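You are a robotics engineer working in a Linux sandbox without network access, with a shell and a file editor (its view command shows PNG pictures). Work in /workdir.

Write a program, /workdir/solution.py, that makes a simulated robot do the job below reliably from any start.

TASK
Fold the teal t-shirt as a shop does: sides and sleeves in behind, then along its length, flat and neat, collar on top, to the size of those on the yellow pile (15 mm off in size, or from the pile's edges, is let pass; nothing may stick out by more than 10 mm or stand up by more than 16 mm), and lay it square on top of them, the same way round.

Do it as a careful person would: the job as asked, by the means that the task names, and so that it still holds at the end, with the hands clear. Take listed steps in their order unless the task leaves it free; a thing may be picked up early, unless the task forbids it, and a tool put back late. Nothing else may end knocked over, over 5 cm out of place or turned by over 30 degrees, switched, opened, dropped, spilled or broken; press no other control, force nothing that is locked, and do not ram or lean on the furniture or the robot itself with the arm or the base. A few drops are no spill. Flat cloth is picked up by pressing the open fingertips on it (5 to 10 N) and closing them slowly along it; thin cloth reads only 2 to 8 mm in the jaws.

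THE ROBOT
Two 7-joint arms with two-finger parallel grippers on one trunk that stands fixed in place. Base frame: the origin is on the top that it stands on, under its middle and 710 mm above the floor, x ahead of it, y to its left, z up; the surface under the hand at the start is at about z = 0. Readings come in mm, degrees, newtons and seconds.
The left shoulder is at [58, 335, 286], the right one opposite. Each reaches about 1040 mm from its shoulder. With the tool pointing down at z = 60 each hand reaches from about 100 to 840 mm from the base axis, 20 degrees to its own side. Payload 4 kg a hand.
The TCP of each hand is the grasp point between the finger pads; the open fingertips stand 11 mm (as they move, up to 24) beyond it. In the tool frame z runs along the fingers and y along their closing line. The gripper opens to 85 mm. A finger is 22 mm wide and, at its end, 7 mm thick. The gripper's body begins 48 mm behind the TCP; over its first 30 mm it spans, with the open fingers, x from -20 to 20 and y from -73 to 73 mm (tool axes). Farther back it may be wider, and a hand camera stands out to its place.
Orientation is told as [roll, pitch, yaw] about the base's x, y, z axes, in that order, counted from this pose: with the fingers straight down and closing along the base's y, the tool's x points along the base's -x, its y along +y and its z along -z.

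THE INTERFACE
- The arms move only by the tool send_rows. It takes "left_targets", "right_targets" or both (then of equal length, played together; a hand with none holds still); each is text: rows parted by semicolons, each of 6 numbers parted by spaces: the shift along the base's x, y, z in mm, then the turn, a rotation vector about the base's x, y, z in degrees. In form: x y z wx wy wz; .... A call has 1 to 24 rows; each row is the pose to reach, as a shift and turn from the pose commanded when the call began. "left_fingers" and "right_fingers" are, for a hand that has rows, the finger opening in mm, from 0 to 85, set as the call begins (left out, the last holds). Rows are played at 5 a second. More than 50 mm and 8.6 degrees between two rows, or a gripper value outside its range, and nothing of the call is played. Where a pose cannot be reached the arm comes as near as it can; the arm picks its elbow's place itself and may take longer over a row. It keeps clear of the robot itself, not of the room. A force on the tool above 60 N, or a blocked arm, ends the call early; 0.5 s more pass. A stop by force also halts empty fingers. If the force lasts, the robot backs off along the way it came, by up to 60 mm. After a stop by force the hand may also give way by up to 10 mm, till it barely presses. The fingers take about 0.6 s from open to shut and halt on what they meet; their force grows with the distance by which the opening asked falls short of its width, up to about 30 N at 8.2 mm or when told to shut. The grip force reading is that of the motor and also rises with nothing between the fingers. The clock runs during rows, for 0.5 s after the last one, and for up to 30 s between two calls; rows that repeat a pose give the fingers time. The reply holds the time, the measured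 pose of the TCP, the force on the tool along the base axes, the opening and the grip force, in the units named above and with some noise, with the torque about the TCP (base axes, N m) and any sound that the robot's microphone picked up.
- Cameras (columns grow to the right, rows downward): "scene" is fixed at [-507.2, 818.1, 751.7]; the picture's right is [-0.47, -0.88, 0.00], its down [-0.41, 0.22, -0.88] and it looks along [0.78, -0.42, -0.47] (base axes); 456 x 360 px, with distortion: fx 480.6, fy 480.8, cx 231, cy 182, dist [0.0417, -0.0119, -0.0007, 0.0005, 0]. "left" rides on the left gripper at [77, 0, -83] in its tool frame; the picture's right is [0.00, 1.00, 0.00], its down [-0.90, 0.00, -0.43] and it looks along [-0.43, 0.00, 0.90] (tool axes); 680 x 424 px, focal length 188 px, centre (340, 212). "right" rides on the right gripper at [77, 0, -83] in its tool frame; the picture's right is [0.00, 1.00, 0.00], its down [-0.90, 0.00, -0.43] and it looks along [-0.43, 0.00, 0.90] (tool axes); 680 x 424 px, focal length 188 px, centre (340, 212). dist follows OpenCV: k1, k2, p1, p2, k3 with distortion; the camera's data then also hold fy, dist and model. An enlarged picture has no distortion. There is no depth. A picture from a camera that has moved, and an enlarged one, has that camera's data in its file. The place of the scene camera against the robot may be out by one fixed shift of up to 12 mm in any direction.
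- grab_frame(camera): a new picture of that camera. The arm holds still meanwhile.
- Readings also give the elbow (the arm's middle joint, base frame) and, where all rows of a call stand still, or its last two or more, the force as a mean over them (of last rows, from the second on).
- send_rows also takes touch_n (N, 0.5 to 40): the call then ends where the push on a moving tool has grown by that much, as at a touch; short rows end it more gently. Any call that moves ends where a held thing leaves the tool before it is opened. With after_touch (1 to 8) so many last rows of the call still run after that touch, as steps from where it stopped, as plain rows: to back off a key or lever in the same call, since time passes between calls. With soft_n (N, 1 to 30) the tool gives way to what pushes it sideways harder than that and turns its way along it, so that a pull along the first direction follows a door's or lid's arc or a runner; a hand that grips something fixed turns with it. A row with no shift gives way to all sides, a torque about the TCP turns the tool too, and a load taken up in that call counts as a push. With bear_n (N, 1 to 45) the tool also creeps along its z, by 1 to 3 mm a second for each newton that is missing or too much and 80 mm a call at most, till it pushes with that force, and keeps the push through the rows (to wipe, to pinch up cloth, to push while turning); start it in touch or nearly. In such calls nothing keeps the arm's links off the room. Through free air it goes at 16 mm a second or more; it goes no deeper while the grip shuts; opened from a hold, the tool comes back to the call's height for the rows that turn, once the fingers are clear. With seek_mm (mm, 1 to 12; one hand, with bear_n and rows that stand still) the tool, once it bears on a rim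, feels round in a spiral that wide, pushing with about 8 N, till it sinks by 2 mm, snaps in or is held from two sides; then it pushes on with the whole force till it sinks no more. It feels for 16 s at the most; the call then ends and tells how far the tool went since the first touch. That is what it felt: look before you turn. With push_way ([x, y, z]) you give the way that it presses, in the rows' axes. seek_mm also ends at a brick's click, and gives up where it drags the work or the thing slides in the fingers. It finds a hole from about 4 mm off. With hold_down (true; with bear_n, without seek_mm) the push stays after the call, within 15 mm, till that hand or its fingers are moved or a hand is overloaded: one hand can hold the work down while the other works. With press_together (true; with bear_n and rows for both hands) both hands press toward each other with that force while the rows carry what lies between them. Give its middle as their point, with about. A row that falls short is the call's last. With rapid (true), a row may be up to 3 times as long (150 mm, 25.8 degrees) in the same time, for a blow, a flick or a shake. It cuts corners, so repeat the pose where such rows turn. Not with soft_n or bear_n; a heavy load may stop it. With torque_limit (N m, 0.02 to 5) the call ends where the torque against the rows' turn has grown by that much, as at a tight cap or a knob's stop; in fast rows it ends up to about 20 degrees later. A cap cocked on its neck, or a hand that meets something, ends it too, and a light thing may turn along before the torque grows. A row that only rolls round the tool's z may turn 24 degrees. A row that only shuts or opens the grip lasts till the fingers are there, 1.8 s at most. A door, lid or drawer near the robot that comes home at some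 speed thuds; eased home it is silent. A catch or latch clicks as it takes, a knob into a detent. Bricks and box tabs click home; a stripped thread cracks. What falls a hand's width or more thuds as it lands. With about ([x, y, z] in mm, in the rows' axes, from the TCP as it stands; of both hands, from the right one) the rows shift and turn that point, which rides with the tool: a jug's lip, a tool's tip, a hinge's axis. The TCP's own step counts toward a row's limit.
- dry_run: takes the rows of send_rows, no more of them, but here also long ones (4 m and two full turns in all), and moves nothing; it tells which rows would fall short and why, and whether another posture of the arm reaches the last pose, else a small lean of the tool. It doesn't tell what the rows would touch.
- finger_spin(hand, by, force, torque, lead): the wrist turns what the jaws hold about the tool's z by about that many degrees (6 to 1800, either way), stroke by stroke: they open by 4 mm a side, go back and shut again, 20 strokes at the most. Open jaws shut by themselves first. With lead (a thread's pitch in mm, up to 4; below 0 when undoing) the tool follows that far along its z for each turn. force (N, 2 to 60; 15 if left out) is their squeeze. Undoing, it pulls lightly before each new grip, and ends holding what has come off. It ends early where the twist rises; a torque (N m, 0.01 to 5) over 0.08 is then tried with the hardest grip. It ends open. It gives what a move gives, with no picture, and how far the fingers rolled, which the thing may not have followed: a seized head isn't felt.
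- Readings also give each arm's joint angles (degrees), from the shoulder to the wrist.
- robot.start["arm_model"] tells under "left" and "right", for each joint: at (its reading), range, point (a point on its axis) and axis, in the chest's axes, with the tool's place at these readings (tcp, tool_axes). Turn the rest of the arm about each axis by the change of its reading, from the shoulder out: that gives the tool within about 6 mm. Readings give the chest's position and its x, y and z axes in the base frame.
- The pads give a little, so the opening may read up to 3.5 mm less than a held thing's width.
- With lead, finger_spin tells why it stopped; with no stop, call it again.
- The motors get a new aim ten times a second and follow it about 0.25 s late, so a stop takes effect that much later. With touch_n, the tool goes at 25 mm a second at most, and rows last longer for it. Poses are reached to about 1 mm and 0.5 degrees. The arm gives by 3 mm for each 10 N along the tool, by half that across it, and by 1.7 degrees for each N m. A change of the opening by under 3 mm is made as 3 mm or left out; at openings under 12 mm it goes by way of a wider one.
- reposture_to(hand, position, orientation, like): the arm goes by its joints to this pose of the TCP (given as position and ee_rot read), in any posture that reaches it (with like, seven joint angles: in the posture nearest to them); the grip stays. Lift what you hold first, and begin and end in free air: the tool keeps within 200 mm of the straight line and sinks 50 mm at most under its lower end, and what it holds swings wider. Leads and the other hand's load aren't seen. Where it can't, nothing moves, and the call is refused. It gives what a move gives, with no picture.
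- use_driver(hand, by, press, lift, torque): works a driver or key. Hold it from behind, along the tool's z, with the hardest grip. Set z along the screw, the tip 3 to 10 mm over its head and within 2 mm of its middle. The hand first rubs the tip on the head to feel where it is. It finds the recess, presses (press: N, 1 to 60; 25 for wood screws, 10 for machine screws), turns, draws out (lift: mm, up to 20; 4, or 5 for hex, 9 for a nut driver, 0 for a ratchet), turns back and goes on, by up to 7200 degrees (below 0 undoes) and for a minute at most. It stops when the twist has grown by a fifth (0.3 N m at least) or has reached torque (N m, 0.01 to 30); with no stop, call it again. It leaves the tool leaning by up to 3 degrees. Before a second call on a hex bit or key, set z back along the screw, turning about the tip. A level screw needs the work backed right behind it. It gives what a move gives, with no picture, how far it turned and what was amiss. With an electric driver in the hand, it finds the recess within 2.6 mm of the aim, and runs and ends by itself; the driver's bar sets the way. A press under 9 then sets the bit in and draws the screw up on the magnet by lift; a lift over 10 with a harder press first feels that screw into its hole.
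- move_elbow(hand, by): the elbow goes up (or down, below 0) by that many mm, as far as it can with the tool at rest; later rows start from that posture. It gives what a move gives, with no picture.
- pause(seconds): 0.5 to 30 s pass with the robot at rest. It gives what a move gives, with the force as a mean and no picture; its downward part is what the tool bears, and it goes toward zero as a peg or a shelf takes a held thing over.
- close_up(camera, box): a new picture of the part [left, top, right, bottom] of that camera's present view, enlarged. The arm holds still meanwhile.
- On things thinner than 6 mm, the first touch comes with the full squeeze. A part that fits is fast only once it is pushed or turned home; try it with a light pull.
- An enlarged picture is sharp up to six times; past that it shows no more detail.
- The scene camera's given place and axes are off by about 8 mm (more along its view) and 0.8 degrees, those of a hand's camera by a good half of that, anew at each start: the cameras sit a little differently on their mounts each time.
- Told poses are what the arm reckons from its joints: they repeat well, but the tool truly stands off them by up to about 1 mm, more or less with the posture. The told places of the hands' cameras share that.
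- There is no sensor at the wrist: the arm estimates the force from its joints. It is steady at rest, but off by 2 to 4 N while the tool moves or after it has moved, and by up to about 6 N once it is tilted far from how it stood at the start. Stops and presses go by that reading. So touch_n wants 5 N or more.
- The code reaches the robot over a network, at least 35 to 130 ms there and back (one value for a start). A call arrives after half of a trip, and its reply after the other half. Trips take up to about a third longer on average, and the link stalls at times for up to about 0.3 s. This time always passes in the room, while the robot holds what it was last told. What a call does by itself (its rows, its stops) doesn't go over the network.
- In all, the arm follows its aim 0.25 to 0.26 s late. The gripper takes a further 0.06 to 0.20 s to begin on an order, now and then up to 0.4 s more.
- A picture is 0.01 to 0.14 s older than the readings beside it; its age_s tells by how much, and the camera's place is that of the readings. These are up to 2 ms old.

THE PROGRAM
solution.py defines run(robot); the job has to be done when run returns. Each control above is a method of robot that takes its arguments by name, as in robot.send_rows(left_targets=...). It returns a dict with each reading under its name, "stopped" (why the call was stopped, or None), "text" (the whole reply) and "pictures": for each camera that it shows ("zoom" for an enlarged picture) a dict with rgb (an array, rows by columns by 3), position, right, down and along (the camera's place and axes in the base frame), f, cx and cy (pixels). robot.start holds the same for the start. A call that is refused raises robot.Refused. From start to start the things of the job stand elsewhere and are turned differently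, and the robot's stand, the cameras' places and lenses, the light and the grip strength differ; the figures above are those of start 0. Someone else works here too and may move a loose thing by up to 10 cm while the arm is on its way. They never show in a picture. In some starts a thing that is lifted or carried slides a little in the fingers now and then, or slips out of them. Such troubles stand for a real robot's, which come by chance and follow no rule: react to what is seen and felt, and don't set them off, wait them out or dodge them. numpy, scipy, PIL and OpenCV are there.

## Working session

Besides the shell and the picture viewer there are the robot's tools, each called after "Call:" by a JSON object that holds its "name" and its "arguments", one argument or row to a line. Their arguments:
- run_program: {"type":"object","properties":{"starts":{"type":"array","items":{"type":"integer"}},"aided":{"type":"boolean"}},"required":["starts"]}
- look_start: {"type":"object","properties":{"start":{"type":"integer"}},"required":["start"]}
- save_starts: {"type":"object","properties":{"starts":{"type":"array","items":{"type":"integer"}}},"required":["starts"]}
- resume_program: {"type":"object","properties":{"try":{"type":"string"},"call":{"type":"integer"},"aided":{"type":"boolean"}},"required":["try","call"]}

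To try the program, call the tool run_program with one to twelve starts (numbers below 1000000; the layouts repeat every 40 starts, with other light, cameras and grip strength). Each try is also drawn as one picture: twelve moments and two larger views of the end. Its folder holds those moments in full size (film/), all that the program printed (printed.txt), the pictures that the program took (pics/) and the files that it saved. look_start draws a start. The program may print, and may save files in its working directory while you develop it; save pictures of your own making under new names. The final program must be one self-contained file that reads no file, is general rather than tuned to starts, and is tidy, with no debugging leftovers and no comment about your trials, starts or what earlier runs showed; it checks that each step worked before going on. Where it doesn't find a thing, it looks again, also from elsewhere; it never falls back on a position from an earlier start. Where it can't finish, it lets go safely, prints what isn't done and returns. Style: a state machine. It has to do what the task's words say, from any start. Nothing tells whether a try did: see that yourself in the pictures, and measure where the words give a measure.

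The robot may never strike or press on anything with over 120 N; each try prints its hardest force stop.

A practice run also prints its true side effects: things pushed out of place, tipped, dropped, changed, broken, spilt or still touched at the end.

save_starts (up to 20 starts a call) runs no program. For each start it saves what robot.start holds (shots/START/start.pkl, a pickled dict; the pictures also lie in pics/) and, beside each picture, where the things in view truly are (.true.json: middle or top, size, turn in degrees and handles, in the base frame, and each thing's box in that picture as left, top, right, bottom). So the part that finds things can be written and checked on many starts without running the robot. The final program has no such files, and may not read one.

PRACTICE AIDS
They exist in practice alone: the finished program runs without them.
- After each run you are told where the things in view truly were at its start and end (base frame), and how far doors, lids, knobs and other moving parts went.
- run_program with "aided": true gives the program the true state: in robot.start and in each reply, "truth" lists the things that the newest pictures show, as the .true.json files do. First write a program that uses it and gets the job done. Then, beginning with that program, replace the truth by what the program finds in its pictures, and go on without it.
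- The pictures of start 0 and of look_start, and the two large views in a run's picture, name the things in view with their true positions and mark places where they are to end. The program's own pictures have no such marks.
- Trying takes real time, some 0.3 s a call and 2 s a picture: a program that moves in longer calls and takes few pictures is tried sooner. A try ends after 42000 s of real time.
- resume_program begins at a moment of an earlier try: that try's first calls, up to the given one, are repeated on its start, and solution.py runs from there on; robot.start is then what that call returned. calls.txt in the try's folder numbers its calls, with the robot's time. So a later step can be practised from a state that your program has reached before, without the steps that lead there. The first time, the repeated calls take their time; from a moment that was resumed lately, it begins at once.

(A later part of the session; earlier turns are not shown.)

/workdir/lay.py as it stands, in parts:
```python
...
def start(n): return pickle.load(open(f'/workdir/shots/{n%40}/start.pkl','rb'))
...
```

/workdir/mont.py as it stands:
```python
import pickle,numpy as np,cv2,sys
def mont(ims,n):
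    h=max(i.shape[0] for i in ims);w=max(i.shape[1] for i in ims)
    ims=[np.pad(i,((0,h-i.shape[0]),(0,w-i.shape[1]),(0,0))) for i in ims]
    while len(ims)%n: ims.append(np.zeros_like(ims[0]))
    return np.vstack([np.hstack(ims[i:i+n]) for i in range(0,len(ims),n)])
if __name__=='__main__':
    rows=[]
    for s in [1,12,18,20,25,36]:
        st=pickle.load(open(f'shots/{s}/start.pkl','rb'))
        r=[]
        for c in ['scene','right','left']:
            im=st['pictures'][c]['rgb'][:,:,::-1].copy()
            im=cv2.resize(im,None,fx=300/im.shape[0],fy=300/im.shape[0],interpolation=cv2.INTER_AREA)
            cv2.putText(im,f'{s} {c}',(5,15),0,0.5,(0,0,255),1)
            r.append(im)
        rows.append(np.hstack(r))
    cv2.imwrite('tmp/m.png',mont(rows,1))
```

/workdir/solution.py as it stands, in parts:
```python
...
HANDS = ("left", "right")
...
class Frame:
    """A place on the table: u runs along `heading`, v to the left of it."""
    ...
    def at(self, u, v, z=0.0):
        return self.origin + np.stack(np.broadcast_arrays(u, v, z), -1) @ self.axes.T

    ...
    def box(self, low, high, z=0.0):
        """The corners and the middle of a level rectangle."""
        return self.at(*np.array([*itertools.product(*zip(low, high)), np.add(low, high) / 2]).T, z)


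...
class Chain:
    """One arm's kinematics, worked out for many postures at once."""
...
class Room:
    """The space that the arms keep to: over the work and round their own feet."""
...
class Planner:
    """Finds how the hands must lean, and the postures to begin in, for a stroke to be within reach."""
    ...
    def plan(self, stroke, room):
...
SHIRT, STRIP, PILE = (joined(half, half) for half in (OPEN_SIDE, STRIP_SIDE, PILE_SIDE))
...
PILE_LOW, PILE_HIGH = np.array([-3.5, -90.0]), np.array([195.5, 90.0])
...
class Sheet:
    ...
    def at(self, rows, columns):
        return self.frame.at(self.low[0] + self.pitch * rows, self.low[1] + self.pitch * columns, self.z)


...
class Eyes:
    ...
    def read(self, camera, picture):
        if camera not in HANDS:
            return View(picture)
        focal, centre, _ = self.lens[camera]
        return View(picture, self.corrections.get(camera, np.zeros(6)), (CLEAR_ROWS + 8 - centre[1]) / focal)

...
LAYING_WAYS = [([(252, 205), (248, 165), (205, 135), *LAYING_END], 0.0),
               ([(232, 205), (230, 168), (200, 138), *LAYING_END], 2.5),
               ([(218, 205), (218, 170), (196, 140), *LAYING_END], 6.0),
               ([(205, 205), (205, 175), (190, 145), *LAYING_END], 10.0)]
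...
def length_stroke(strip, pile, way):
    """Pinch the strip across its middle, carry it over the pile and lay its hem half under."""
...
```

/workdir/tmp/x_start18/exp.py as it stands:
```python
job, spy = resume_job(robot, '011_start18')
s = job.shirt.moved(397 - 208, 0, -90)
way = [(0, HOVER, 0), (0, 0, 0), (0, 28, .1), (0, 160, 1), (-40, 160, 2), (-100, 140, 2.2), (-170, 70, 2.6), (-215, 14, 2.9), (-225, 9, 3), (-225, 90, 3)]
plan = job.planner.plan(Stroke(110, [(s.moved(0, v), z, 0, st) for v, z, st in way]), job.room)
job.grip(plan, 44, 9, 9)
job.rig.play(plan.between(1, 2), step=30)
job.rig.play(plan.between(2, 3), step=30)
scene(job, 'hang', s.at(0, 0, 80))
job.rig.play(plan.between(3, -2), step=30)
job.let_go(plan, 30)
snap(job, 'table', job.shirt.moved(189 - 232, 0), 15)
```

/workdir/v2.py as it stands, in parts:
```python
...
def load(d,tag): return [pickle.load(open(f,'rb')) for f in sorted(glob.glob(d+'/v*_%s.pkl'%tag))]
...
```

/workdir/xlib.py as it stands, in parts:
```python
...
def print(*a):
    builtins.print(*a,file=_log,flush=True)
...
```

View /workdir/tmp/m.png

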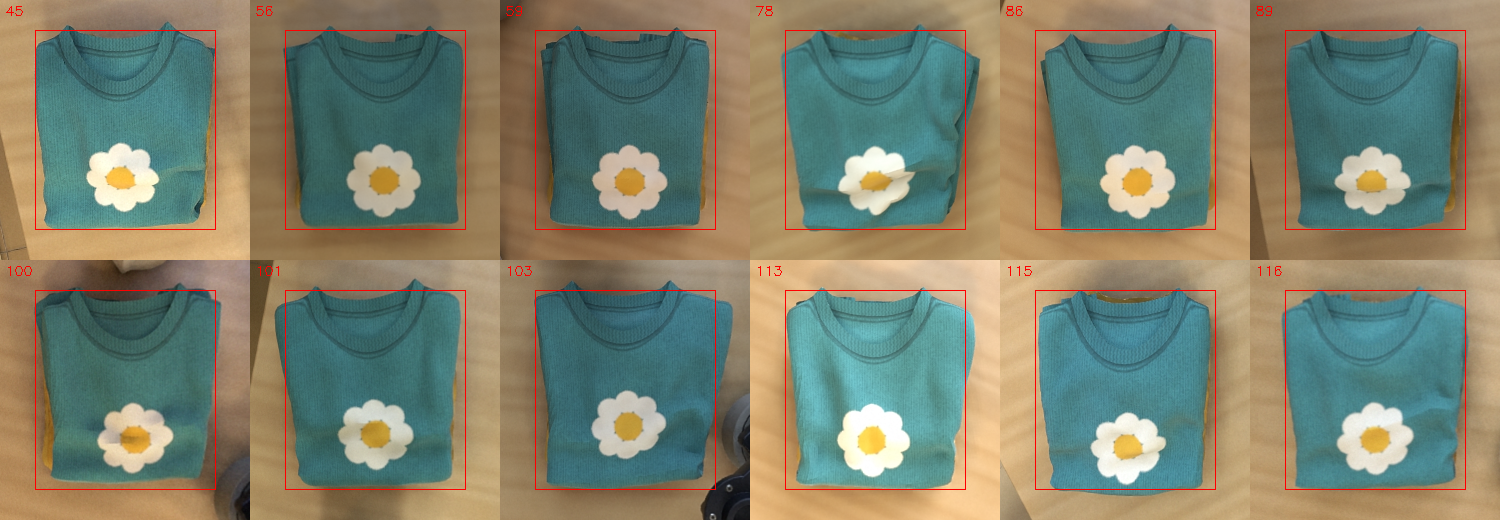

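View /workdir/tmp/s.png

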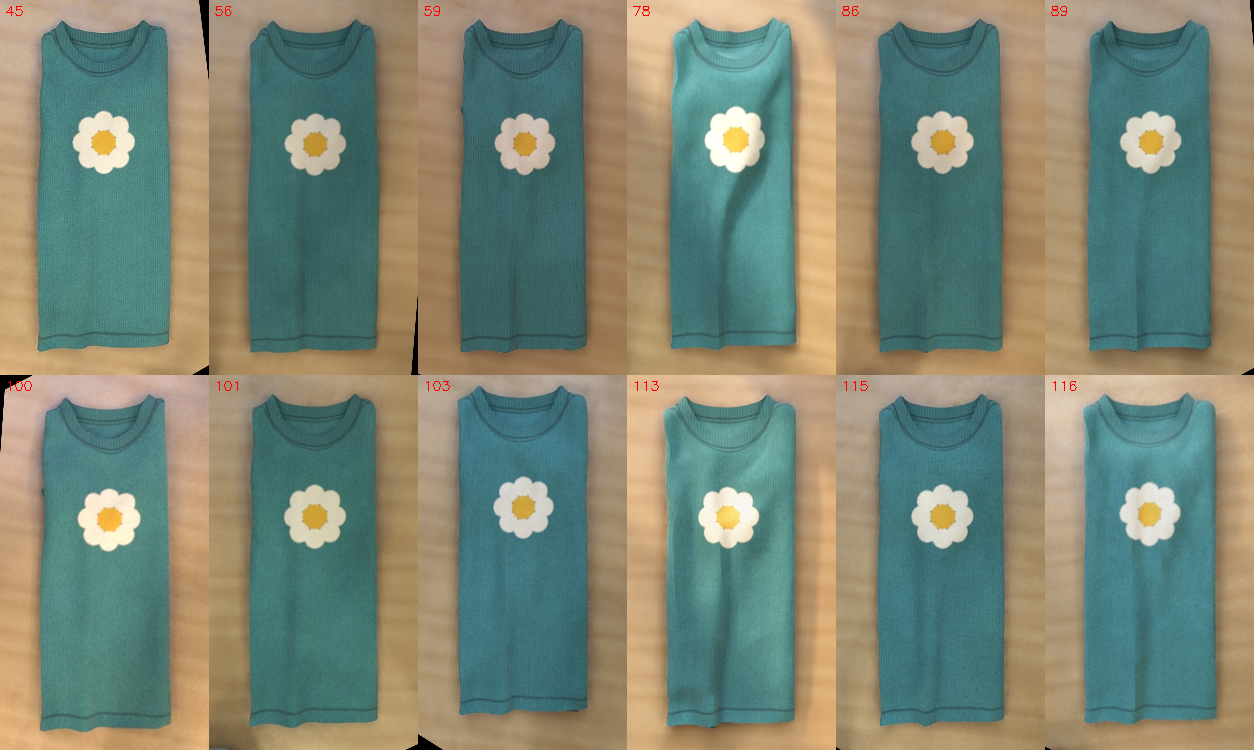

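```bash
cd /workdir; cat ev.py; cat hm4.py; time python ev.py 6 1 '021*'
```

```text
import sys,glob,cv2,numpy as np
from v2 import *
from hm4 import heights
# ev.py ncols stereo(0/1) globs : end views
ims=[]
for a in sys.argv[3:]:
  for d in sorted(glob.glob('runs/'+a),key=lambda s:(s[:8],int(s.split('start')[1]))):
    rs=load(d,'endz')
    if not rs: continue
    r=rs[0];o,h=r['pile'];im=rect(fix(r),o,h,-40,240,-135,135,1.1,55);cv2.rectangle(im,(int(45/1.1),int(44.5/1.1)),(int(225/1.1),int(243.5/1.1)),(0,0,255),1)
    top=teal(r)['top_z'] if r['truth'] else 0
    cv2.putText(im,d[5:].replace('_start',':')+' top %.0f'%top,(5,15),0,.45,(0,0,255),1);ims.append(im)
    if int(sys.argv[2]) and len(rs)>2:
        Z,ok,Q=heights(rs,o,h,np.arange(40,88.,1.5));z=Z[ok];print(d,'top',top,'pct',np.percentile(z,[5,25,50,75,95,99.5]))
        im=cv2.applyColorMap(np.clip((Z-45)*7,0,255).astype('u1'),cv2.COLORMAP_JET);im[~ok]=0;im=cv2.resize(im,None,fx=2/1.1,fy=2/1.1,interpolation=cv2.INTER_NEAREST)
        cv2.rectangle(im,(int(45/1.1),int(44.5/1.1)),(int(225/1.1),int(243.5/1.1)),(255,255,255),1);ims.append(im)
cv2.imwrite('tmp/m.png',mont(ims,int(sys.argv[1])))
import sys,glob,cv2,numpy as np,itertools
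from v2 import *
from scipy import ndimage
def heights(rs,o,h,zs,res=2.0,box=(-40,240,-135,135)):
    C=[];T=[]
    for z in zs:
        R=[rect(fix(r),o,h,*box,res/4,z).astype('f4') for r in rs];G=[cv2.GaussianBlur(x.mean(2),(0,0),1.2) for x in R];G=[g/(cv2.GaussianBlur(g,(0,0),8)+1)-1 for g in G]
        bl=lambda x:cv2.GaussianBlur(x,(0,0),10)
        V=[bl(g*g) for g in G]
        C.append(np.mean([bl(G[i]*G[j])/np.sqrt(V[i]*V[j]+1e-10) for i,j in itertools.combinations(range(len(G)),2)],0)[::4,::4])
        T.append(np.all([(x[::4,::4,1]+x[::4,::4,0])/2>x[::4,::4,2]*1.15 for x in R],0))
    C=np.array(C);T=np.array(T);cost=1-C
    agg=np.zeros_like(cost)
    for ax in (1,2):
        for d in (1,-1):
            c=np.moveaxis(cost,ax,0)[::d];L=np.zeros_like(c);L[0]=c[0]
                p=L[i-1];m=p.min(0);q=np.minimum(p,m+2.0);q[1:]=np.minimum(q[1:],p[:-1]+.12);q[:-1]=np.minimum(q[:-1],p[1:]+.12);L[i]=c[i]+q-m
            agg+=np.moveaxis(L[::d],0,ax)
    k=agg.argmin(0);ok=np.take_along_axis(T,k[None],0)[0];return zs[k],ndimage.binary_erosion(ndimage.binary_fill_holes(ok),iterations=2),np.take_along_axis(C,k[None],0)[0]
if __name__=='__main__':
    ims=[]
    for a in sys.argv[2:]:
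        for d in sorted(glob.glob('runs/'+a),key=lambda s:(s[:8],int(s.split('start')[1]))):
            rs=load(d,'endz')
            if len(rs)<3: continue
            Z,ok,Q=heights(rs,*rs[0]['pile'],np.arange(40,92.));z=Z[ok]
            top=teal(rs[0])['top_z'] if rs[0]['truth'] else 0
            print(d,'top',top,'pct',np.percentile(z,[5,25,50,75,95,99.5]),'q %.2f'%np.median(Q[ok]))
            im=cv2.applyColorMap(np.clip((Z-45)*7,0,255).astype('u1'),cv2.COLORMAP_JET);im[~ok]=0;im=cv2.resize(im,None,fx=1.8,fy=1.8,interpolation=cv2.INTER_NEAREST)
            cv2.putText(im,d.split('start')[-1]+' med %.0f top %.0f'%(np.median(z),top),(5,15),0,.45,(255,255,255),1);ims.append(im)
    cv2.imwrite('tmp/m.png',mont(ims,int(sys.argv[1])))
runs/021_start45 top 0 pct [53.5 62.5 65.5 70.  73.  76. ]
runs/021_start56 top 0 pct [56.5 65.5 70.  71.5 74.5 76. ]
runs/021_start59 top 0 pct [53.5 64.  67.  70.  74.5 74.5]
runs/021_start78 top 0 pct [53.5 65.5 68.5 70.  73.  76. ]
runs/021_start86 top 0 pct [58.  65.5 70.  73.  74.5 76. ]
runs/021_start89 top 0 pct [58.  65.5 70.  73.  76.  77.5]
runs/021_start100 top 0 pct [61.  68.5 71.5 73.  76.  77.5]
runs/021_start101 top 0 pct [53.5 61.  65.5 70.  73.  74.5]
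runs/021_start113 top 0 pct [55.  64.  68.5 71.5 76.  79. ]
runs/021_start115 top 0 pct [56.5 64.  68.5 73.  76.  77.5]
runs/021_start116 top 0 pct [58.  65.5 68.5 70.  73.  74.5]
real	1m11.018s
user	1m9.157s
sys	0m4.373s
```

View /workdir/tmp/m.png

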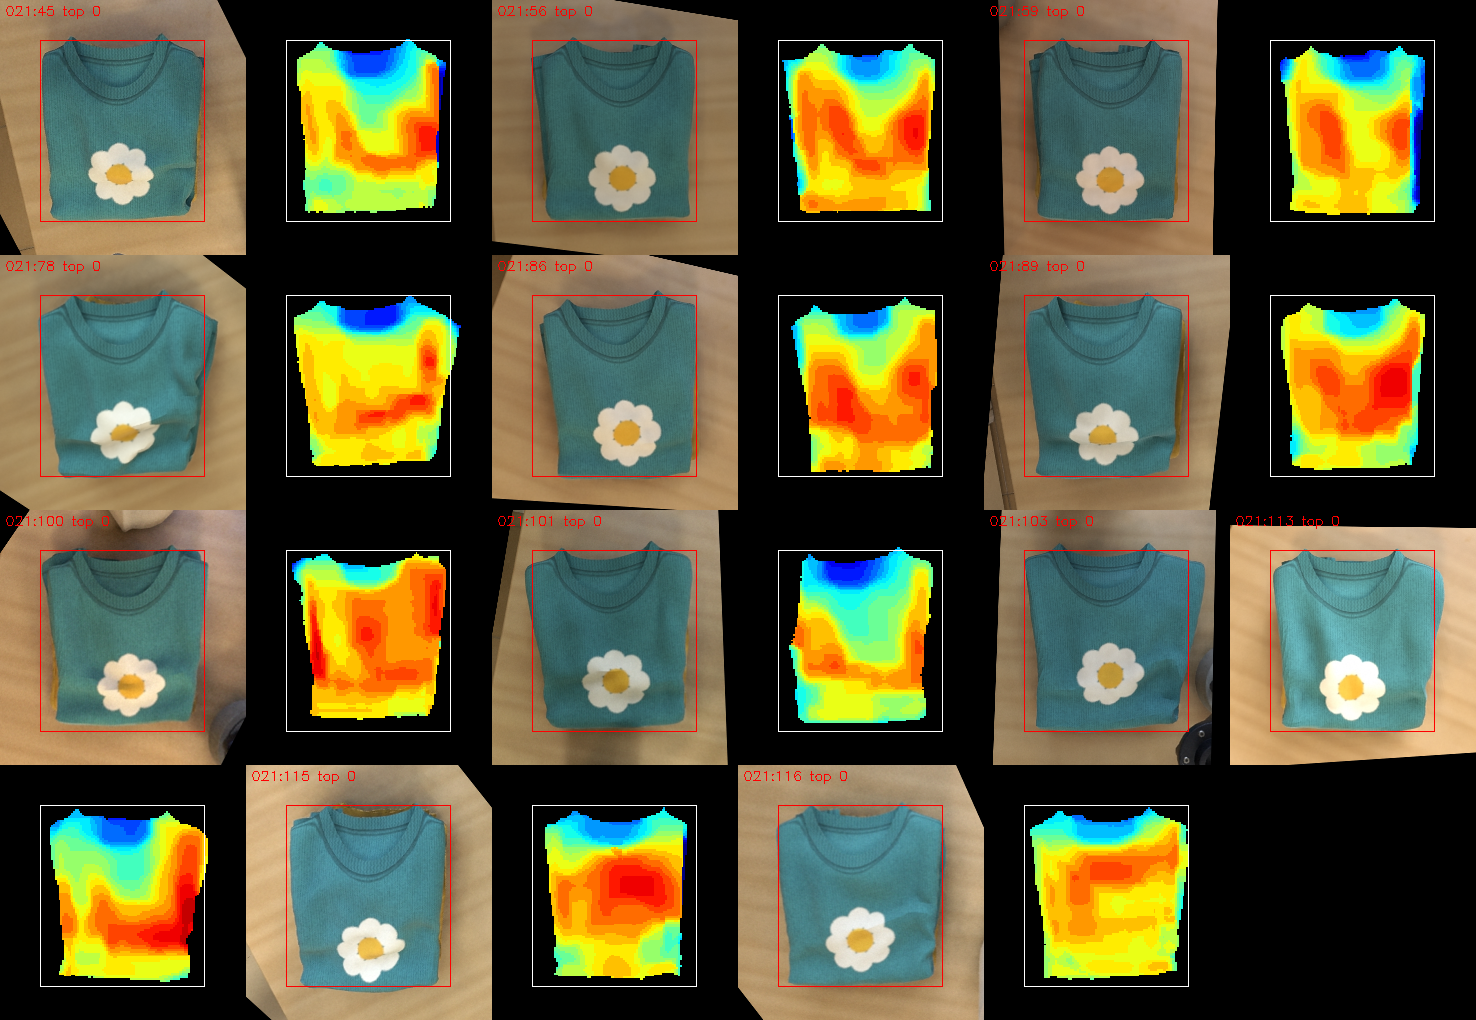

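View /workdir/runs/021_start78/film.png

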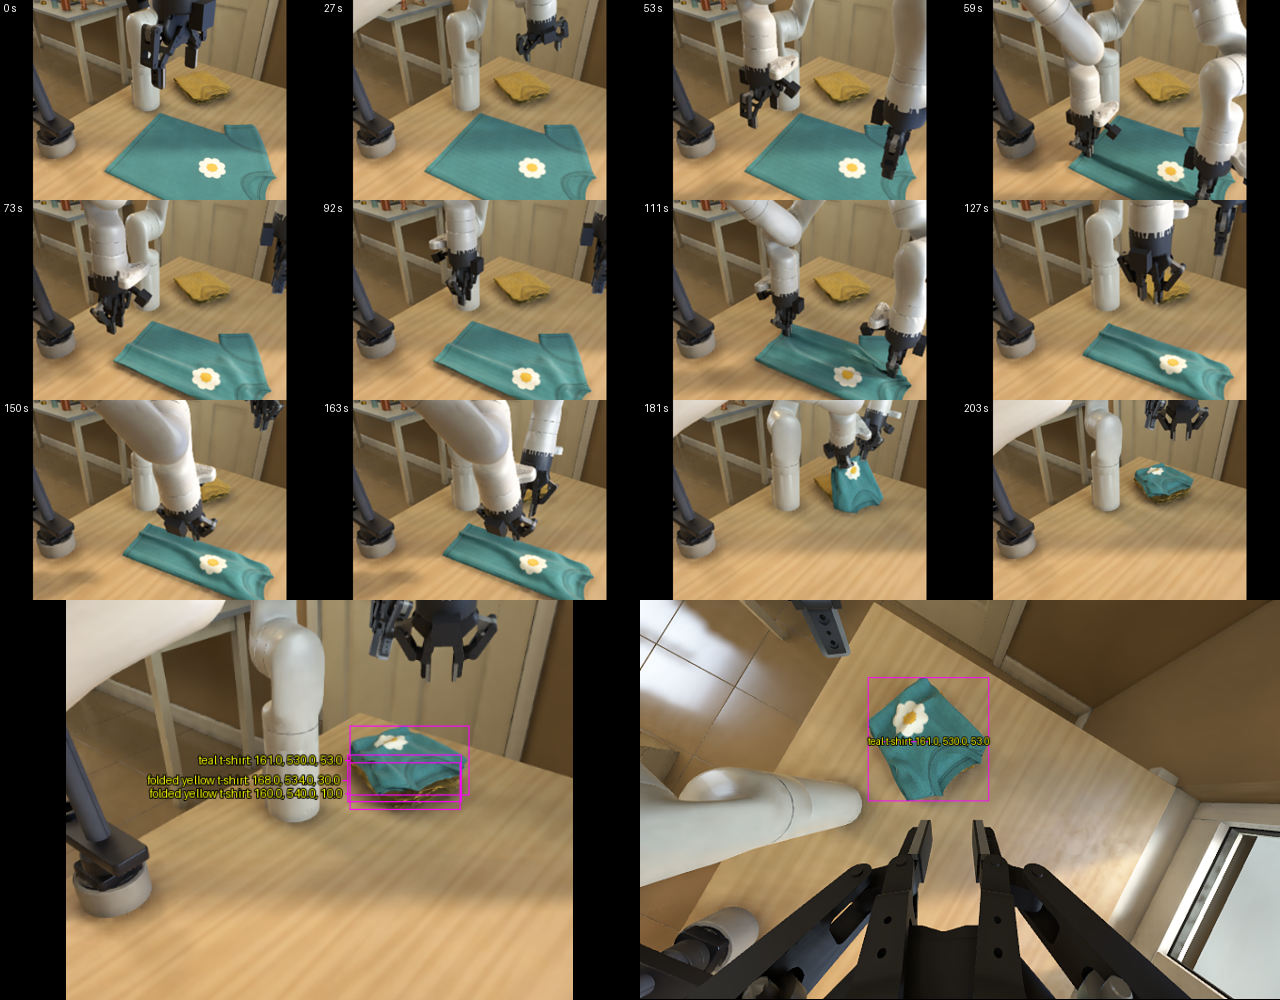

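```bash
cd /workdir; cat src/dev5.py; ls -la exps tmp | head -80; cat tmp/queue* 2>/dev/null | head -30; python ev.py 6 1 '020*'
```

```text
import glob, re, ast
def take_job():
    for f in sorted(glob.glob('/workdir/tmp/queue/*.py')):
        try: os.rename(f, 'exp.py'); return f
        except OSError:
            try:
                os.rename(f, f + '.taken'); open('exp.py', 'w').write(open(f + '.taken').read()); return f
            except OSError: pass
def resume_job(robot, run_dir):
    first = pickle.load(open('/workdir/shots/%d/start.pkl' % (START % 40), 'rb'))
    class R: pass
    r0 = R(); r0.start = first; r0.Refused = robot.Refused
    spy = Spy(r0); job = Job(spy); spy.r = robot; spy.note(robot.start)
    spy.last = job.rig.reading = robot.pause(seconds=0.5); job.rig.aim = {h: job.rig.pose(h) for h in HANDS}
    recs = [pickle.load(open(f, 'rb')) for f in sorted(glob.glob('/workdir/runs/%s/v*.pkl' % run_dir))]
    for r in recs:
        if np.any(r['corr']): job.eyes.corrections[r['hand']] = r['corr']
    job.pile, job.shirt = Frame(*recs[-1]['pile']), Frame(*recs[-1]['shirt'])
    job.known['shirt'] = job.shirt.at(*SHIRT.T), 130
    job.known['pile'] = job.pile.box(PILE_LOW, PILE_HIGH), 150
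    line = [l for l in open('/workdir/runs/%s/log.txt' % run_dir) if l.startswith('plan fold_onto')][-1]
    job.style, job.numbers = ast.literal_eval(line[line.index('{'):line.index('}') + 1]), np.array(ast.literal_eval(line[line.rindex('['):]), float)
    instrument(job, spy)
    return job, spy
def scene(job, tag, point, size=170):
    spy = job.rig.robot; spy.tag = tag
    px = job.views[[k for k in spy.start['pictures']].index('scene')].project(point + size * np.array(list(itertools.product((-.8, .8), (-.8, .8), (-.6, .6)))))[0] if not hasattr(job, 'sv') else None
    v = View(spy.r.grab_frame(camera='scene')['pictures']['scene']) if not hasattr(job, 'sview') else job.sview
    job.sview = v; px = v.project(point + size * np.array(list(itertools.product((-.8, .8), (-.8, .8), (-.6, .6)))))[0]
    r = spy.close_up('scene', [int(x) for x in (*np.maximum(px.min(0), 0), *np.minimum(px.max(0), v.rgb.shape[1::-1]))])
    t = [t for t in r.get('truth', []) if t['name'].startswith('teal')]
    if t: log('SCENE', tag, 'top', t[0]['top_z'], job.pile.local(np.array(t[0]['own_corners'])).round().tolist())
def relay(job, way, span, shots=()):
    global LAYING_WAY, LENGTH_SPAN
    LAYING_WAY, LENGTH_SPAN = way, span; job.rig.holding = set(HANDS)
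    plan = job.plan = Plan(job.planner, length_stroke(job.shirt.moved(LENGTH_LINE, 0), job.pile), job.style, job.numbers, job.room)
    log('WAY', way, 'trouble', plan.trouble)
    job.rig.play({h: p[-1:] for h, p in plan.between(3, 4).items()}, step=30); k = 4
    for s in shots:
        if 4 + s > k: job.rig.play(plan.between(k, 4 + s), step=30)
        k = 4 + s; scene(job, 'lay', job.pile.at(110, 0, 110))
    if k < len(plan.stroke.key_rows) - 2: job.rig.play(plan.between(k, -2), step=30)
    job.let_go(30); scene(job, 'lay', job.pile.at(110, 0, 110))
    stereo(job)
def run(robot):
    log('JOB', take_job()); exec(open('exp.py').read(), globals(), dict(robot=robot))
exps:
total 20
drwxr-xr-x  2 agent agent 4096 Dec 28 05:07 .
drwxr-xr-x 12 agent agent 4096 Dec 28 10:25 ..
-rw-r--r--  1 agent agent  153 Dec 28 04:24 a.py
-rw-r--r--  1 agent agent  596 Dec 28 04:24 b.py
-rw-r--r--  1 agent agent  178 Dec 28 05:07 c.py

tmp:
total 6024
drwxr-xr-x 58 agent agent    4096 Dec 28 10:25 .
drwxr-xr-x 12 agent agent    4096 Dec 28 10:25 ..
-rw-r--r--  1 agent agent     353 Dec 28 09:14 a.txt
-rw-r--r--  1 agent agent     357 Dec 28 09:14 b.txt
-rw-r--r--  1 agent agent 1291977 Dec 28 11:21 m.png
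-rw-r--r--  1 agent agent  346072 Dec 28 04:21 m1.png
-rw-r--r--  1 agent agent 2690220 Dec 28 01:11 m2.png
-rw-r--r--  1 agent agent    2046 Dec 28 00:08 mock0.py
-rw-r--r--  1 agent agent    1518 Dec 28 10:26 o0.txt
-rw-r--r--  1 agent agent    1506 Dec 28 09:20 o11.txt
-rw-r--r--  1 agent agent    1533 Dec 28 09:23 o15.txt
-rw-r--r--  1 agent agent    1587 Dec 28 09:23 o16.txt
-rw-r--r--  1 agent agent    1527 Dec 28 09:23 o17.txt
-rw-r--r--  1 agent agent    1501 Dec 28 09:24 o18.txt
-rw-r--r--  1 agent agent    1525 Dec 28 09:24 o19.txt
-rw-r--r--  1 agent agent    2346 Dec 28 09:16 o20.txt
-rw-r--r--  1 agent agent    1841 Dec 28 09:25 o21.txt
-rw-r--r--  1 agent agent    2303 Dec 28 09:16 o23.txt
-rw-r--r--  1 agent agent    3997 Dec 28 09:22 o24.txt
-rw-r--r--  1 agent agent    1501 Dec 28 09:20 o25.txt
-rw-r--r--  1 agent agent    1501 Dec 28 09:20 o28.txt
-rw-r--r--  1 agent agent    1497 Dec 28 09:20 o32.txt
-rw-r--r--  1 agent agent    3905 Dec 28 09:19 o33.txt
-rw-r--r--  1 agent agent    1530 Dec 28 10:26 o36.txt
-rw-r--r--  1 agent agent    1524 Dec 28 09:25 o39.txt
-rw-r--r--  1 agent agent    3900 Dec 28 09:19 o6.txt
-rw-r--r--  1 agent agent    1788 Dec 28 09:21 o7.txt
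-rw-r--r--  1 agent agent    1496 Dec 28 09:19 o9.txt
drwxr-xr-x  2 agent agent    4096 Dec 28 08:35 queue
-rw-r--r--  1 agent agent 1482154 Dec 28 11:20 s.png
-rw-r--r--  1 agent agent   12557 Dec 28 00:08 sol_fake.py
-rw-r--r--  1 agent agent     660 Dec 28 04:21 t1.py
drwxr-xr-x  2 agent agent    4096 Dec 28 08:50 x_start0
drwxr-xr-x  2 agent agent    4096 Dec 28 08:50 x_start1
drwxr-xr-x  2 agent agent    4096 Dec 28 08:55 x_start10
drwxr-xr-x  2 agent agent    4096 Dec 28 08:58 x_start11
drwxr-xr-x  2 agent agent    4096 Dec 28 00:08 x_start112
drwxr-xr-x  2 agent agent    4096 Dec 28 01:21 x_start114
drwxr-xr-x  2 agent agent    4096 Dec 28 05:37 x_start12
drwxr-xr-x  2 agent agent    4096 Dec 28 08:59 x_start13
drwxr-xr-x  2 agent agent    4096 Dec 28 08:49 x_start14
drwxr-xr-x  2 agent agent    4096 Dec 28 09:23 x_start15
drwxr-xr-x  2 agent agent    4096 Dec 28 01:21 x_start154
drwxr-xr-x  2 agent agent    4096 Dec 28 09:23 x_start16
drwxr-xr-x  2 agent agent    4096 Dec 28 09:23 x_start17
drwxr-xr-x  2 agent agent    4096 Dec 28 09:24 x_start18
drwxr-xr-x  2 agent agent    4096 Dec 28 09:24 x_start19
drwxr-xr-x  2 agent agent    4096 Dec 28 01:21 x_start194
drwxr-xr-x  2 agent agent    4096 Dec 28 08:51 x_start2
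drwxr-xr-x  2 agent agent    4096 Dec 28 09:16 x_start20
drwxr-xr-x  2 agent agent    4096 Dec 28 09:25 x_start21
drwxr-xr-x  2 agent agent    4096 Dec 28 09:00 x_start22
drwxr-xr-x  2 agent agent    4096 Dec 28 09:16 x_start23
drwxr-xr-x  2 agent agent    4096 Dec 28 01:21 x_start234
drwxr-xr-x  2 agent agent    4096 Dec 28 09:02 x_start24
drwxr-xr-x  2 agent agent    4096 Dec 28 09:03 x_start25
drwxr-xr-x  2 agent agent    4096 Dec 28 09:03 x_start26
drwxr-xr-x  2 agent agent    4096 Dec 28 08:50 x_start27
drwxr-xr-x  2 agent agent    4096 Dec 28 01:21 x_start274
drwxr-xr-x  2 agent agent    4096 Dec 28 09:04 x_start28
drwxr-xr-x  2 agent agent    4096 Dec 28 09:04 x_start29
drwxr-xr-x  2 agent agent    4096 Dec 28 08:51 x_start3
drwxr-xr-x  2 agent agent    4096 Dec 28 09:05 x_start30
drwxr-xr-x  2 agent agent    4096 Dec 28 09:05 x_start31
drwxr-xr-x  2 agent agent    4096 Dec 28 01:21 x_start314
drwxr-xr-x  2 agent agent    4096 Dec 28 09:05 x_start32
drwxr-xr-x  2 agent agent    4096 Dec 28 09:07 x_start33
drwxr-xr-x  2 agent agent    4096 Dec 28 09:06 x_start34
drwxr-xr-x  2 agent agent    4096 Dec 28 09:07 x_start35
drwxr-xr-x  2 agent agent    4096 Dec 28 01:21 x_start354
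runs/020_start2 top 0 pct [59.5 64.  65.5 68.5 71.5 73. ]
runs/020_start17 top 0 pct [58.  65.5 67.  70.  73.  74.5]
runs/020_start35 top 0 pct [55.  65.5 67.  71.5 76.  77.5]
runs/020_start46 top 0 pct [55.  64.  67.  70.  74.5 82. ]
runs/020_start49 top 0 pct [50.5 62.5 70.  76.  83.5 85. ]
runs/020_start60 top 0 pct [56.5 65.5 67.  68.5 71.5 74.5]
runs/020_start61 top 0 pct [56.5 65.5 67.  70.  76.  80.5]
runs/020_start63 top 0 pct [56.5  64.   65.5  68.5  74.5  76.96]
runs/020_start73 top 0 pct [58.  62.5 65.5 68.5 73.  74.5]
runs/020_start76 top 0 pct [52.  62.5 64.  67.  71.5 74.5]
runs/020_start87 top 0 pct [53.5 59.5 64.  65.5 68.5 71.5]
runs/020_start94 top 0 pct [55.  64.  67.  71.5 76.  77.5]
```

```bash
cd /workdir; python - <<'E'
from v2 import *
for d in ('runs/016_start9','runs/016_start50'):
    r=load(d,'check_packetz')[-1]
    for t in r['truth']:
        if 'shirt' in t['name']: print(t)
E
cat v2.py; grep -h "^plan fold_onto" runs/02[01]*/log.txt | head -0; for d in runs/02[01]*; do echo -n "$d "; grep "^plan fold_onto" $d/log.txt | grep "'left'.*'right'" | awk '{printf "%s/%s ", $4,$6}'; echo; done
```

```text
{'name': 'teal t-shirt', 'centre': [250.0, 484.0, 57.0], 'corners': [[324.0, 392.0, 48.0], [353.0, 551.0, 62.0], [183.0, 573.0, 57.0], [157.0, 425.0, 54.0]], 'top_z': 80.0, 'own_corners': [[353.0, 502.0, 50.0], [300.0, 462.0, 60.0], [292.0, 482.0, 51.0], [273.0, 433.0, 70.0]], 'lies_open': 0.25, 'neck': [341.0, 477.0, 46.0]}
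{'name': 'folded yellow t-shirt', 'centre': [261.0, 485.0, 30.0], 'size': [180.0, 199.0, 20.0], 'yaw': -100.0, 'tilt': 0, 'foot_top_z': [20.0, 41.0]}
{'name': 'folded yellow t-shirt', 'centre': [254.0, 491.0, 10.0], 'size': [180.0, 199.0, 20.0], 'yaw': -103.0, 'tilt': 0, 'foot_top_z': [-2.0, 22.0]}
{'name': 'teal t-shirt', 'centre': [266.0, 395.0, 54.0], 'corners': [[183.0, 324.0, 56.0], [358.0, 312.0, 56.0], [341.0, 492.0, 53.0], [177.0, 467.0, 56.0]], 'top_z': 71.0, 'own_corners': [[346.0, 421.0, 48.0], [343.0, 382.0, 64.0], [321.0, 432.0, 56.0], [305.0, 356.0, 57.0]], 'lies_open': 0.27, 'neck': [359.0, 408.0, 52.0]}
{'name': 'folded yellow t-shirt', 'centre': [273.0, 399.0, 30.0], 'size': [180.0, 199.0, 20.0], 'yaw': -85.0, 'tilt': 0, 'foot_top_z': [20.0, 41.0]}
{'name': 'folded yellow t-shirt', 'centre': [267.0, 405.0, 10.0], 'size': [180.0, 199.0, 20.0], 'yaw': -88.0, 'tilt': 0, 'foot_top_z': [-2.0, 22.0]}
import sys,glob,pickle,cv2,numpy as np
from mont import mont
from vw import rect
from scipy.spatial.transform import Rotation
def fix(r):
    p=dict(r['pic']);A=np.array([p[n] for n in('right','down','along')]).T;c=r['corr']
    p['position']=np.array(p['position'])+A@c[:3];A=A@Rotation.from_rotvec(c[3:],degrees=True).as_matrix()
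    p['right'],p['down'],p['along']=A.T;return p
def load(d,tag): return [pickle.load(open(f,'rb')) for f in sorted(glob.glob(d+'/v*_%s.pkl'%tag))]
def teal(r): return [t for t in r['truth'] or [] if t['name'].startswith('teal')][0]
if __name__=='__main__':
  ims=[];res=.85
  for a in sys.argv[2:]:
    for d in sorted(glob.glob('runs/'+a)):
        name=d.split('/')[1].replace('_start',':')
        for f in sorted(glob.glob(d+'/v*z.pkl')):
            tag=f.split('/')[-1][4:-5];r=pickle.load(open(f,'rb'))
            if r['hand']=='scene':
                im=r['pic']['rgb'][:,:,::-1];s=330/max(im.shape[:2]);im=cv2.resize(im,None,fx=s,fy=s,interpolation=cv2.INTER_AREA)
            else:
                if tag==globals().get('last') and d==lastd: last=None;continue
                last,lastd=tag,d;t=teal(r)
                if tag in('end','check_packet'):
                    o,h=r['pile'];im=rect(fix(r),o,h,-40,240,-135,135,res,52);cv2.rectangle(im,(int(45/res),int(44/res)),(int(225/res),int(243/res)),(0,0,255),1)
                else:
                    dd=np.array(t['neck'])-t['centre'];h=np.degrees(np.arctan2(dd[1],dd[0]));im=rect(fix(r),t['centre'],h,-140,140,-135,135,res,15);cv2.rectangle(im,(int(45/res),int(40/res)),(int(225/res),int(240/res)),(0,0,255),1)
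                tag+=' top %.0f'%t['top_z']
            im=np.ascontiguousarray(im);cv2.putText(im,name+' '+tag,(5,15),0,.45,(0,0,255),1);ims.append(im)
  cv2.imwrite('tmp/m.png',mont(ims,int(sys.argv[1])))
runs/020_start17 0.0/8.1 
runs/020_start2 0.0/3.7 
runs/020_start35 0.0/4.8 
runs/020_start46 23.4/34.2 6.5/18.4 0.0/10.4 61.3/74.7 78.4/92.6 0.0/8.3 0.0/5.1 0.0/4.0 0.0/3.3 
runs/020_start49 0.0/1.6 
runs/020_start60 28.8/35.2 18.0/23.9 6.4/13.0 2.5/9.8 32.7/38.7 
runs/020_start61 0.0/3.5 
runs/020_start63 5.9/14.6 4.7/12.6 5.2/12.1 4.8/11.9 18.3/24.2 
runs/020_start73 8.3/19.9 0.0/9.3 52.5/65.1 66.9/82.3 0.0/7.4 0.0/4.5 0.0/3.1 0.0/2.9 
runs/020_start76 0.0/12.4 0.0/2.7 0.0/4.0 0.0/8.1 45.3/52.9 
runs/020_start87 0.0/9.4 
runs/020_start94 0.0/2.2 
runs/021_start100 21.3/26.8 8.3/13.7 1.6/8.3 0.0/5.6 27.6/34.5 
runs/021_start101 0.0/3.0 
runs/021_start103 1.2/10.8 0.0/8.3 
runs/021_start113 3.4/14.4 0.0/8.2 
runs/021_start115 0.0/4.4 
runs/021_start116 1.1/12.6 0.1/7.7 
runs/021_start45 0.0/2.5 
runs/021_start56 0.0/5.7 
runs/021_start59 0.0/1.3 
runs/021_start78 0.0/6.0 
runs/021_start86 17.0/27.8 0.2/11.5 53.3/67.6 82.1/96.7 0.0/8.1 0.0/5.2 0.0/3.2 0.0/3.2 
runs/021_start89 0.0/1.5 
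```

```bash
cd /workdir; cat lay.py; for d in runs/021*; do echo -n "$d "; grep "^plan fold_onto" $d/log.txt | grep "'left'.*'right'" | tail -1 | cut -d' ' -f7-; done
```

```text
import json,pickle,numpy as np
def things(n): return sum([json.load(open(f'/workdir/shots/{n%40}/pics/000_{c}.true.json'))['things'] for c in ('left','right','scene')],[])
def layout(n):
    T=things(n);t=[t for t in T if t['name'].startswith('teal')][0]
    c=np.array(t['own_corners']);o=(c[0]+c[1])/2;o[2]=0
    U=np.array(t['neck'])-o;a=np.degrees(np.arctan2(U[1],U[0]))
    P=[p for p in T if p['name'].startswith('folded') and p['centre'][2]>20]
    if not P:
        x,y,b={20:(-112.2,107.1,56.4),23:(-144.7,79.0,47.0)}[n%40];return o,a,np.array([x+96*np.cos(np.radians(b)),y+96*np.sin(np.radians(b)),0]),b
    p=P[0];return o,a,np.array(p['centre'])*[1,1,0],a+(p['yaw']+90-a+90)%180-90
def start(n): return pickle.load(open(f'/workdir/shots/{n%40}/start.pkl','rb'))
if __name__=='__main__':
    for n in range(40):
        o,a,p,b=layout(n);U=np.array([np.cos(np.radians(a)),np.sin(np.radians(a)),0]);V=np.cross([0,0,1],U)
        j=[t for t in things(n) if t['name'].startswith('yellow sham')]
        r=lambda q:'(%4.0f %4.0f)'%((q-o)@U,(q-o)@V)
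        print(n,'hem',o[:2].round(),'%.0f'%a,'| pile',None if p is None else (p[:2].round().tolist(),round(b),r(p)),'| box',r(np.array(j[0]['centre'])) if j else None)
runs/021_start100 {'left': (-1, 0), 'right': (1, 1)} [-14, 5, 0, 14, 23, 1, 33, 30, -1, 7, 55, -1, -5, -11]
runs/021_start101 {'left': (-1, 0), 'right': (1, 1)} [-15, -24, 1, -7, 8, -13, 10, 1, 4, -16, 21, 0, 0, -1]
runs/021_start103 {'left': (-1, 0), 'right': (1, 0)} [2, -19, -5, 18, 18, 5, 12, 24, -5, -3, 19, -46, -12, -12]
runs/021_start113 {'left': (-1, 0), 'right': (1, 0)} [-12, -4, 1, 9, 1, 1, 4, 39, 11, -5, 55, 5, 5, 6]
runs/021_start115 {'left': (-1, 0), 'right': (1, 0)} [-22, -17, 0, -1, 3, 2, 2, 25, 1, 2, -3, -30, -6, 8]
runs/021_start116 {'left': (-1, 0), 'right': (1, 0)} [-17, -18, -1, 21, 6, 6, 30, 25, 3, 1, 17, -43, 3, -8]
runs/021_start45 {'left': (-1, 0), 'right': (1, 1)} [2, -5, 1, 0, 0, 0, -2, 20, 2, -2, 5, -25, 5, 3]
runs/021_start56 {'left': (-1, 0), 'right': (1, 1)} [-11, 0, 1, -4, -2, 1, 9, 37, 9, -1, 17, -21, -3, 9]
runs/021_start59 {'left': (-1, 0), 'right': (1, 1)} [6, -16, 0, -2, 7, -7, -6, 10, 1, 15, -2, 1, -2, 10]
runs/021_start78 {'left': (-1, 0), 'right': (1, 0)} [-22, -18, 0, -1, 6, 1, -10, 25, -4, -8, -13, -38, 2, 4]
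runs/021_start86 {'left': (-1, 0), 'right': (1, 1)} [-4, -5, 0, 3, 0, -3, 4, 22, 4, -3, 41, 5, -5, -5]
runs/021_start89 {'left': (-1, 0), 'right': (1, 1)} [-2, -5, 0, -3, -3, 3, 2, 20, 4, -3, 10, -9, 2, 1]
```

```bash
cd /workdir; ./build.sh g_job.py; cat > rp.py <<'E'
import sys,glob,pickle,os
os.environ['OMP_NUM_THREADS']='1'
exec(open('solution.py').read())
from v2 import load
import lay
def setup(d):
    n=int(d.split('start')[1]);st=lay.start(n);chains={h:Chain(st,h) for h in HANDS}
    M=load(d,'fold_onto_pile') or load(d,'measure_pile');S=load(d,'fold_first_side')[0];P=load(d,'measure_pile')[-1]
    first=load(d,'measure_pile')[0]
    shirt,pile=Frame(*M[0]['shirt']),Frame(*S['pile'])
    known=[([np.array(st[h+'_position']) for h in HANDS],110),([np.array(st[h+'_elbow']) for h in HANDS],62),(Frame(*S['shirt']).at(*SHIRT.T),130),(pile.box(PILE_LOW,PILE_HIGH),150),(shirt.at(*STRIP.T),110)]
    return chains,shirt,pile,Room(chains,known)
if __name__=='__main__':
  for a in sys.argv[2:]:
    d=glob.glob('runs/'+a)[0];chains,shirt,pile,room=setup(d)
    for pr in eval(sys.argv[1]):
        Planner.PRICE=np.array(pr*2+[.2,.2])/400;P=Planner(chains)
        p=P.plan(length_stroke(shirt,pile,LAYING_WAYS[0][0]),room)
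        print(a,pr,'%.1f/%.1f'%(p.trouble,p.cost),[v[1] for v in p.style.values()],p.style['left'][0],p.numbers.round().astype(int).tolist(),flush=True)
E
A="[[.2,1,4,.4,.4,.8],[.2,.5,3,.3,.3,3.]]"; (python rp.py "$A" 021_start78 021_start116 021_start115 021_start45 > tmp/a.txt & python rp.py "$A" 021_start103 021_start56 020_start2 020_start63 > tmp/b.txt; wait); cat tmp/a.txt tmp/b.txt
```

```text
021_start78 [0.2, 1, 4, 0.4, 0.4, 0.8] 0.0/5.9 [0, 0] -1 [-17, -21, 0, -5, 3, 2, 8, 23, -2, 6, -8, -40, 11, 1]
021_start78 [0.2, 0.5, 3, 0.3, 0.3, 3.0] 0.0/10.5 [0, 0] -1 [-36, -18, 3, 17, -9, 1, 8, 25, -7, 6, -34, -30, 16, 1]
021_start116 [0.2, 1, 4, 0.4, 0.4, 0.8] 0.0/7.2 [0, 0] -1 [-23, -16, -1, -5, 1, 5, -17, 26, 3, 7, 21, -44, -3, 11]
021_start116 [0.2, 0.5, 3, 0.3, 0.3, 3.0] 0.2/15.9 [0, 0] -1 [-38, -18, 1, 0, 6, 4, -20, 26, 0, 2, 24, -41, -9, 1]
021_start115 [0.2, 1, 4, 0.4, 0.4, 0.8] 0.0/4.4 [0, 0] -1 [-15, -16, -1, -5, -1, 3, 8, 26, 0, 2, -6, -30, 3, 3]
021_start115 [0.2, 0.5, 3, 0.3, 0.3, 3.0] 0.0/6.6 [0, 0] -1 [-36, -19, 3, 17, -5, 4, -13, 24, -1, 7, -18, -23, -7, 8]
021_start45 [0.2, 1, 4, 0.4, 0.4, 0.8] 0.0/2.4 [0, 1] -1 [-5, -5, 0, 1, -1, 4, 2, 20, 2, 0, 8, -24, 9, 3]
021_start45 [0.2, 0.5, 3, 0.3, 0.3, 3.0] 0.0/3.5 [0, 0] -1 [-17, -14, -2, -5, 5, 2, -7, 28, -3, 9, 0, -16, 10, -1]
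021_start103 [0.2, 1, 4, 0.4, 0.4, 0.8] 2.4/10.6 [0, 0] -1 [20, -20, -5, 6, 32, 3, 11, 22, -4, -17, 29, -39, -8, -15]
021_start103 [0.2, 0.5, 3, 0.3, 0.3, 3.0] 3.8/15.9 [0, 0] -1 [31, -22, -2, 9, 49, 2, 15, 21, -9, -7, 31, -31, -11, 4]
021_start56 [0.2, 1, 4, 0.4, 0.4, 0.8] 0.0/5.7 [0, 1] -1 [-14, 2, -2, -5, 2, 0, 2, 37, 9, 4, 20, -21, 10, 1]
021_start56 [0.2, 0.5, 3, 0.3, 0.3, 3.0] 0.0/5.9 [0, 0] -1 [-15, -5, -1, -7, -8, 2, -4, 39, 7, 2, 16, -20, 1, 6]
020_start2 [0.2, 1, 4, 0.4, 0.4, 0.8] 0.0/3.5 [0, 0] -1 [2, -14, 1, -2, 3, -1, 5, 28, 4, -1, 14, -19, 2, 6]
020_start2 [0.2, 0.5, 3, 0.3, 0.3, 3.0] 0.0/3.7 [0, 0] -1 [-22, -14, 1, -3, -7, 1, -1, 28, 2, -5, 19, -16, 8, -3]
020_start63 [0.2, 1, 4, 0.4, 0.4, 0.8] 2.9/11.2 [0, 0] -1 [15, -19, -2, 5, 33, -4, -6, 23, -4, -15, 28, -41, -9, -12]
020_start63 [0.2, 0.5, 3, 0.3, 0.3, 3.0] 3.9/16.6 [0, 0] -1 [19, -20, -4, 18, 43, 2, 22, 24, -9, 1, 30, -33, -3, -8]
```

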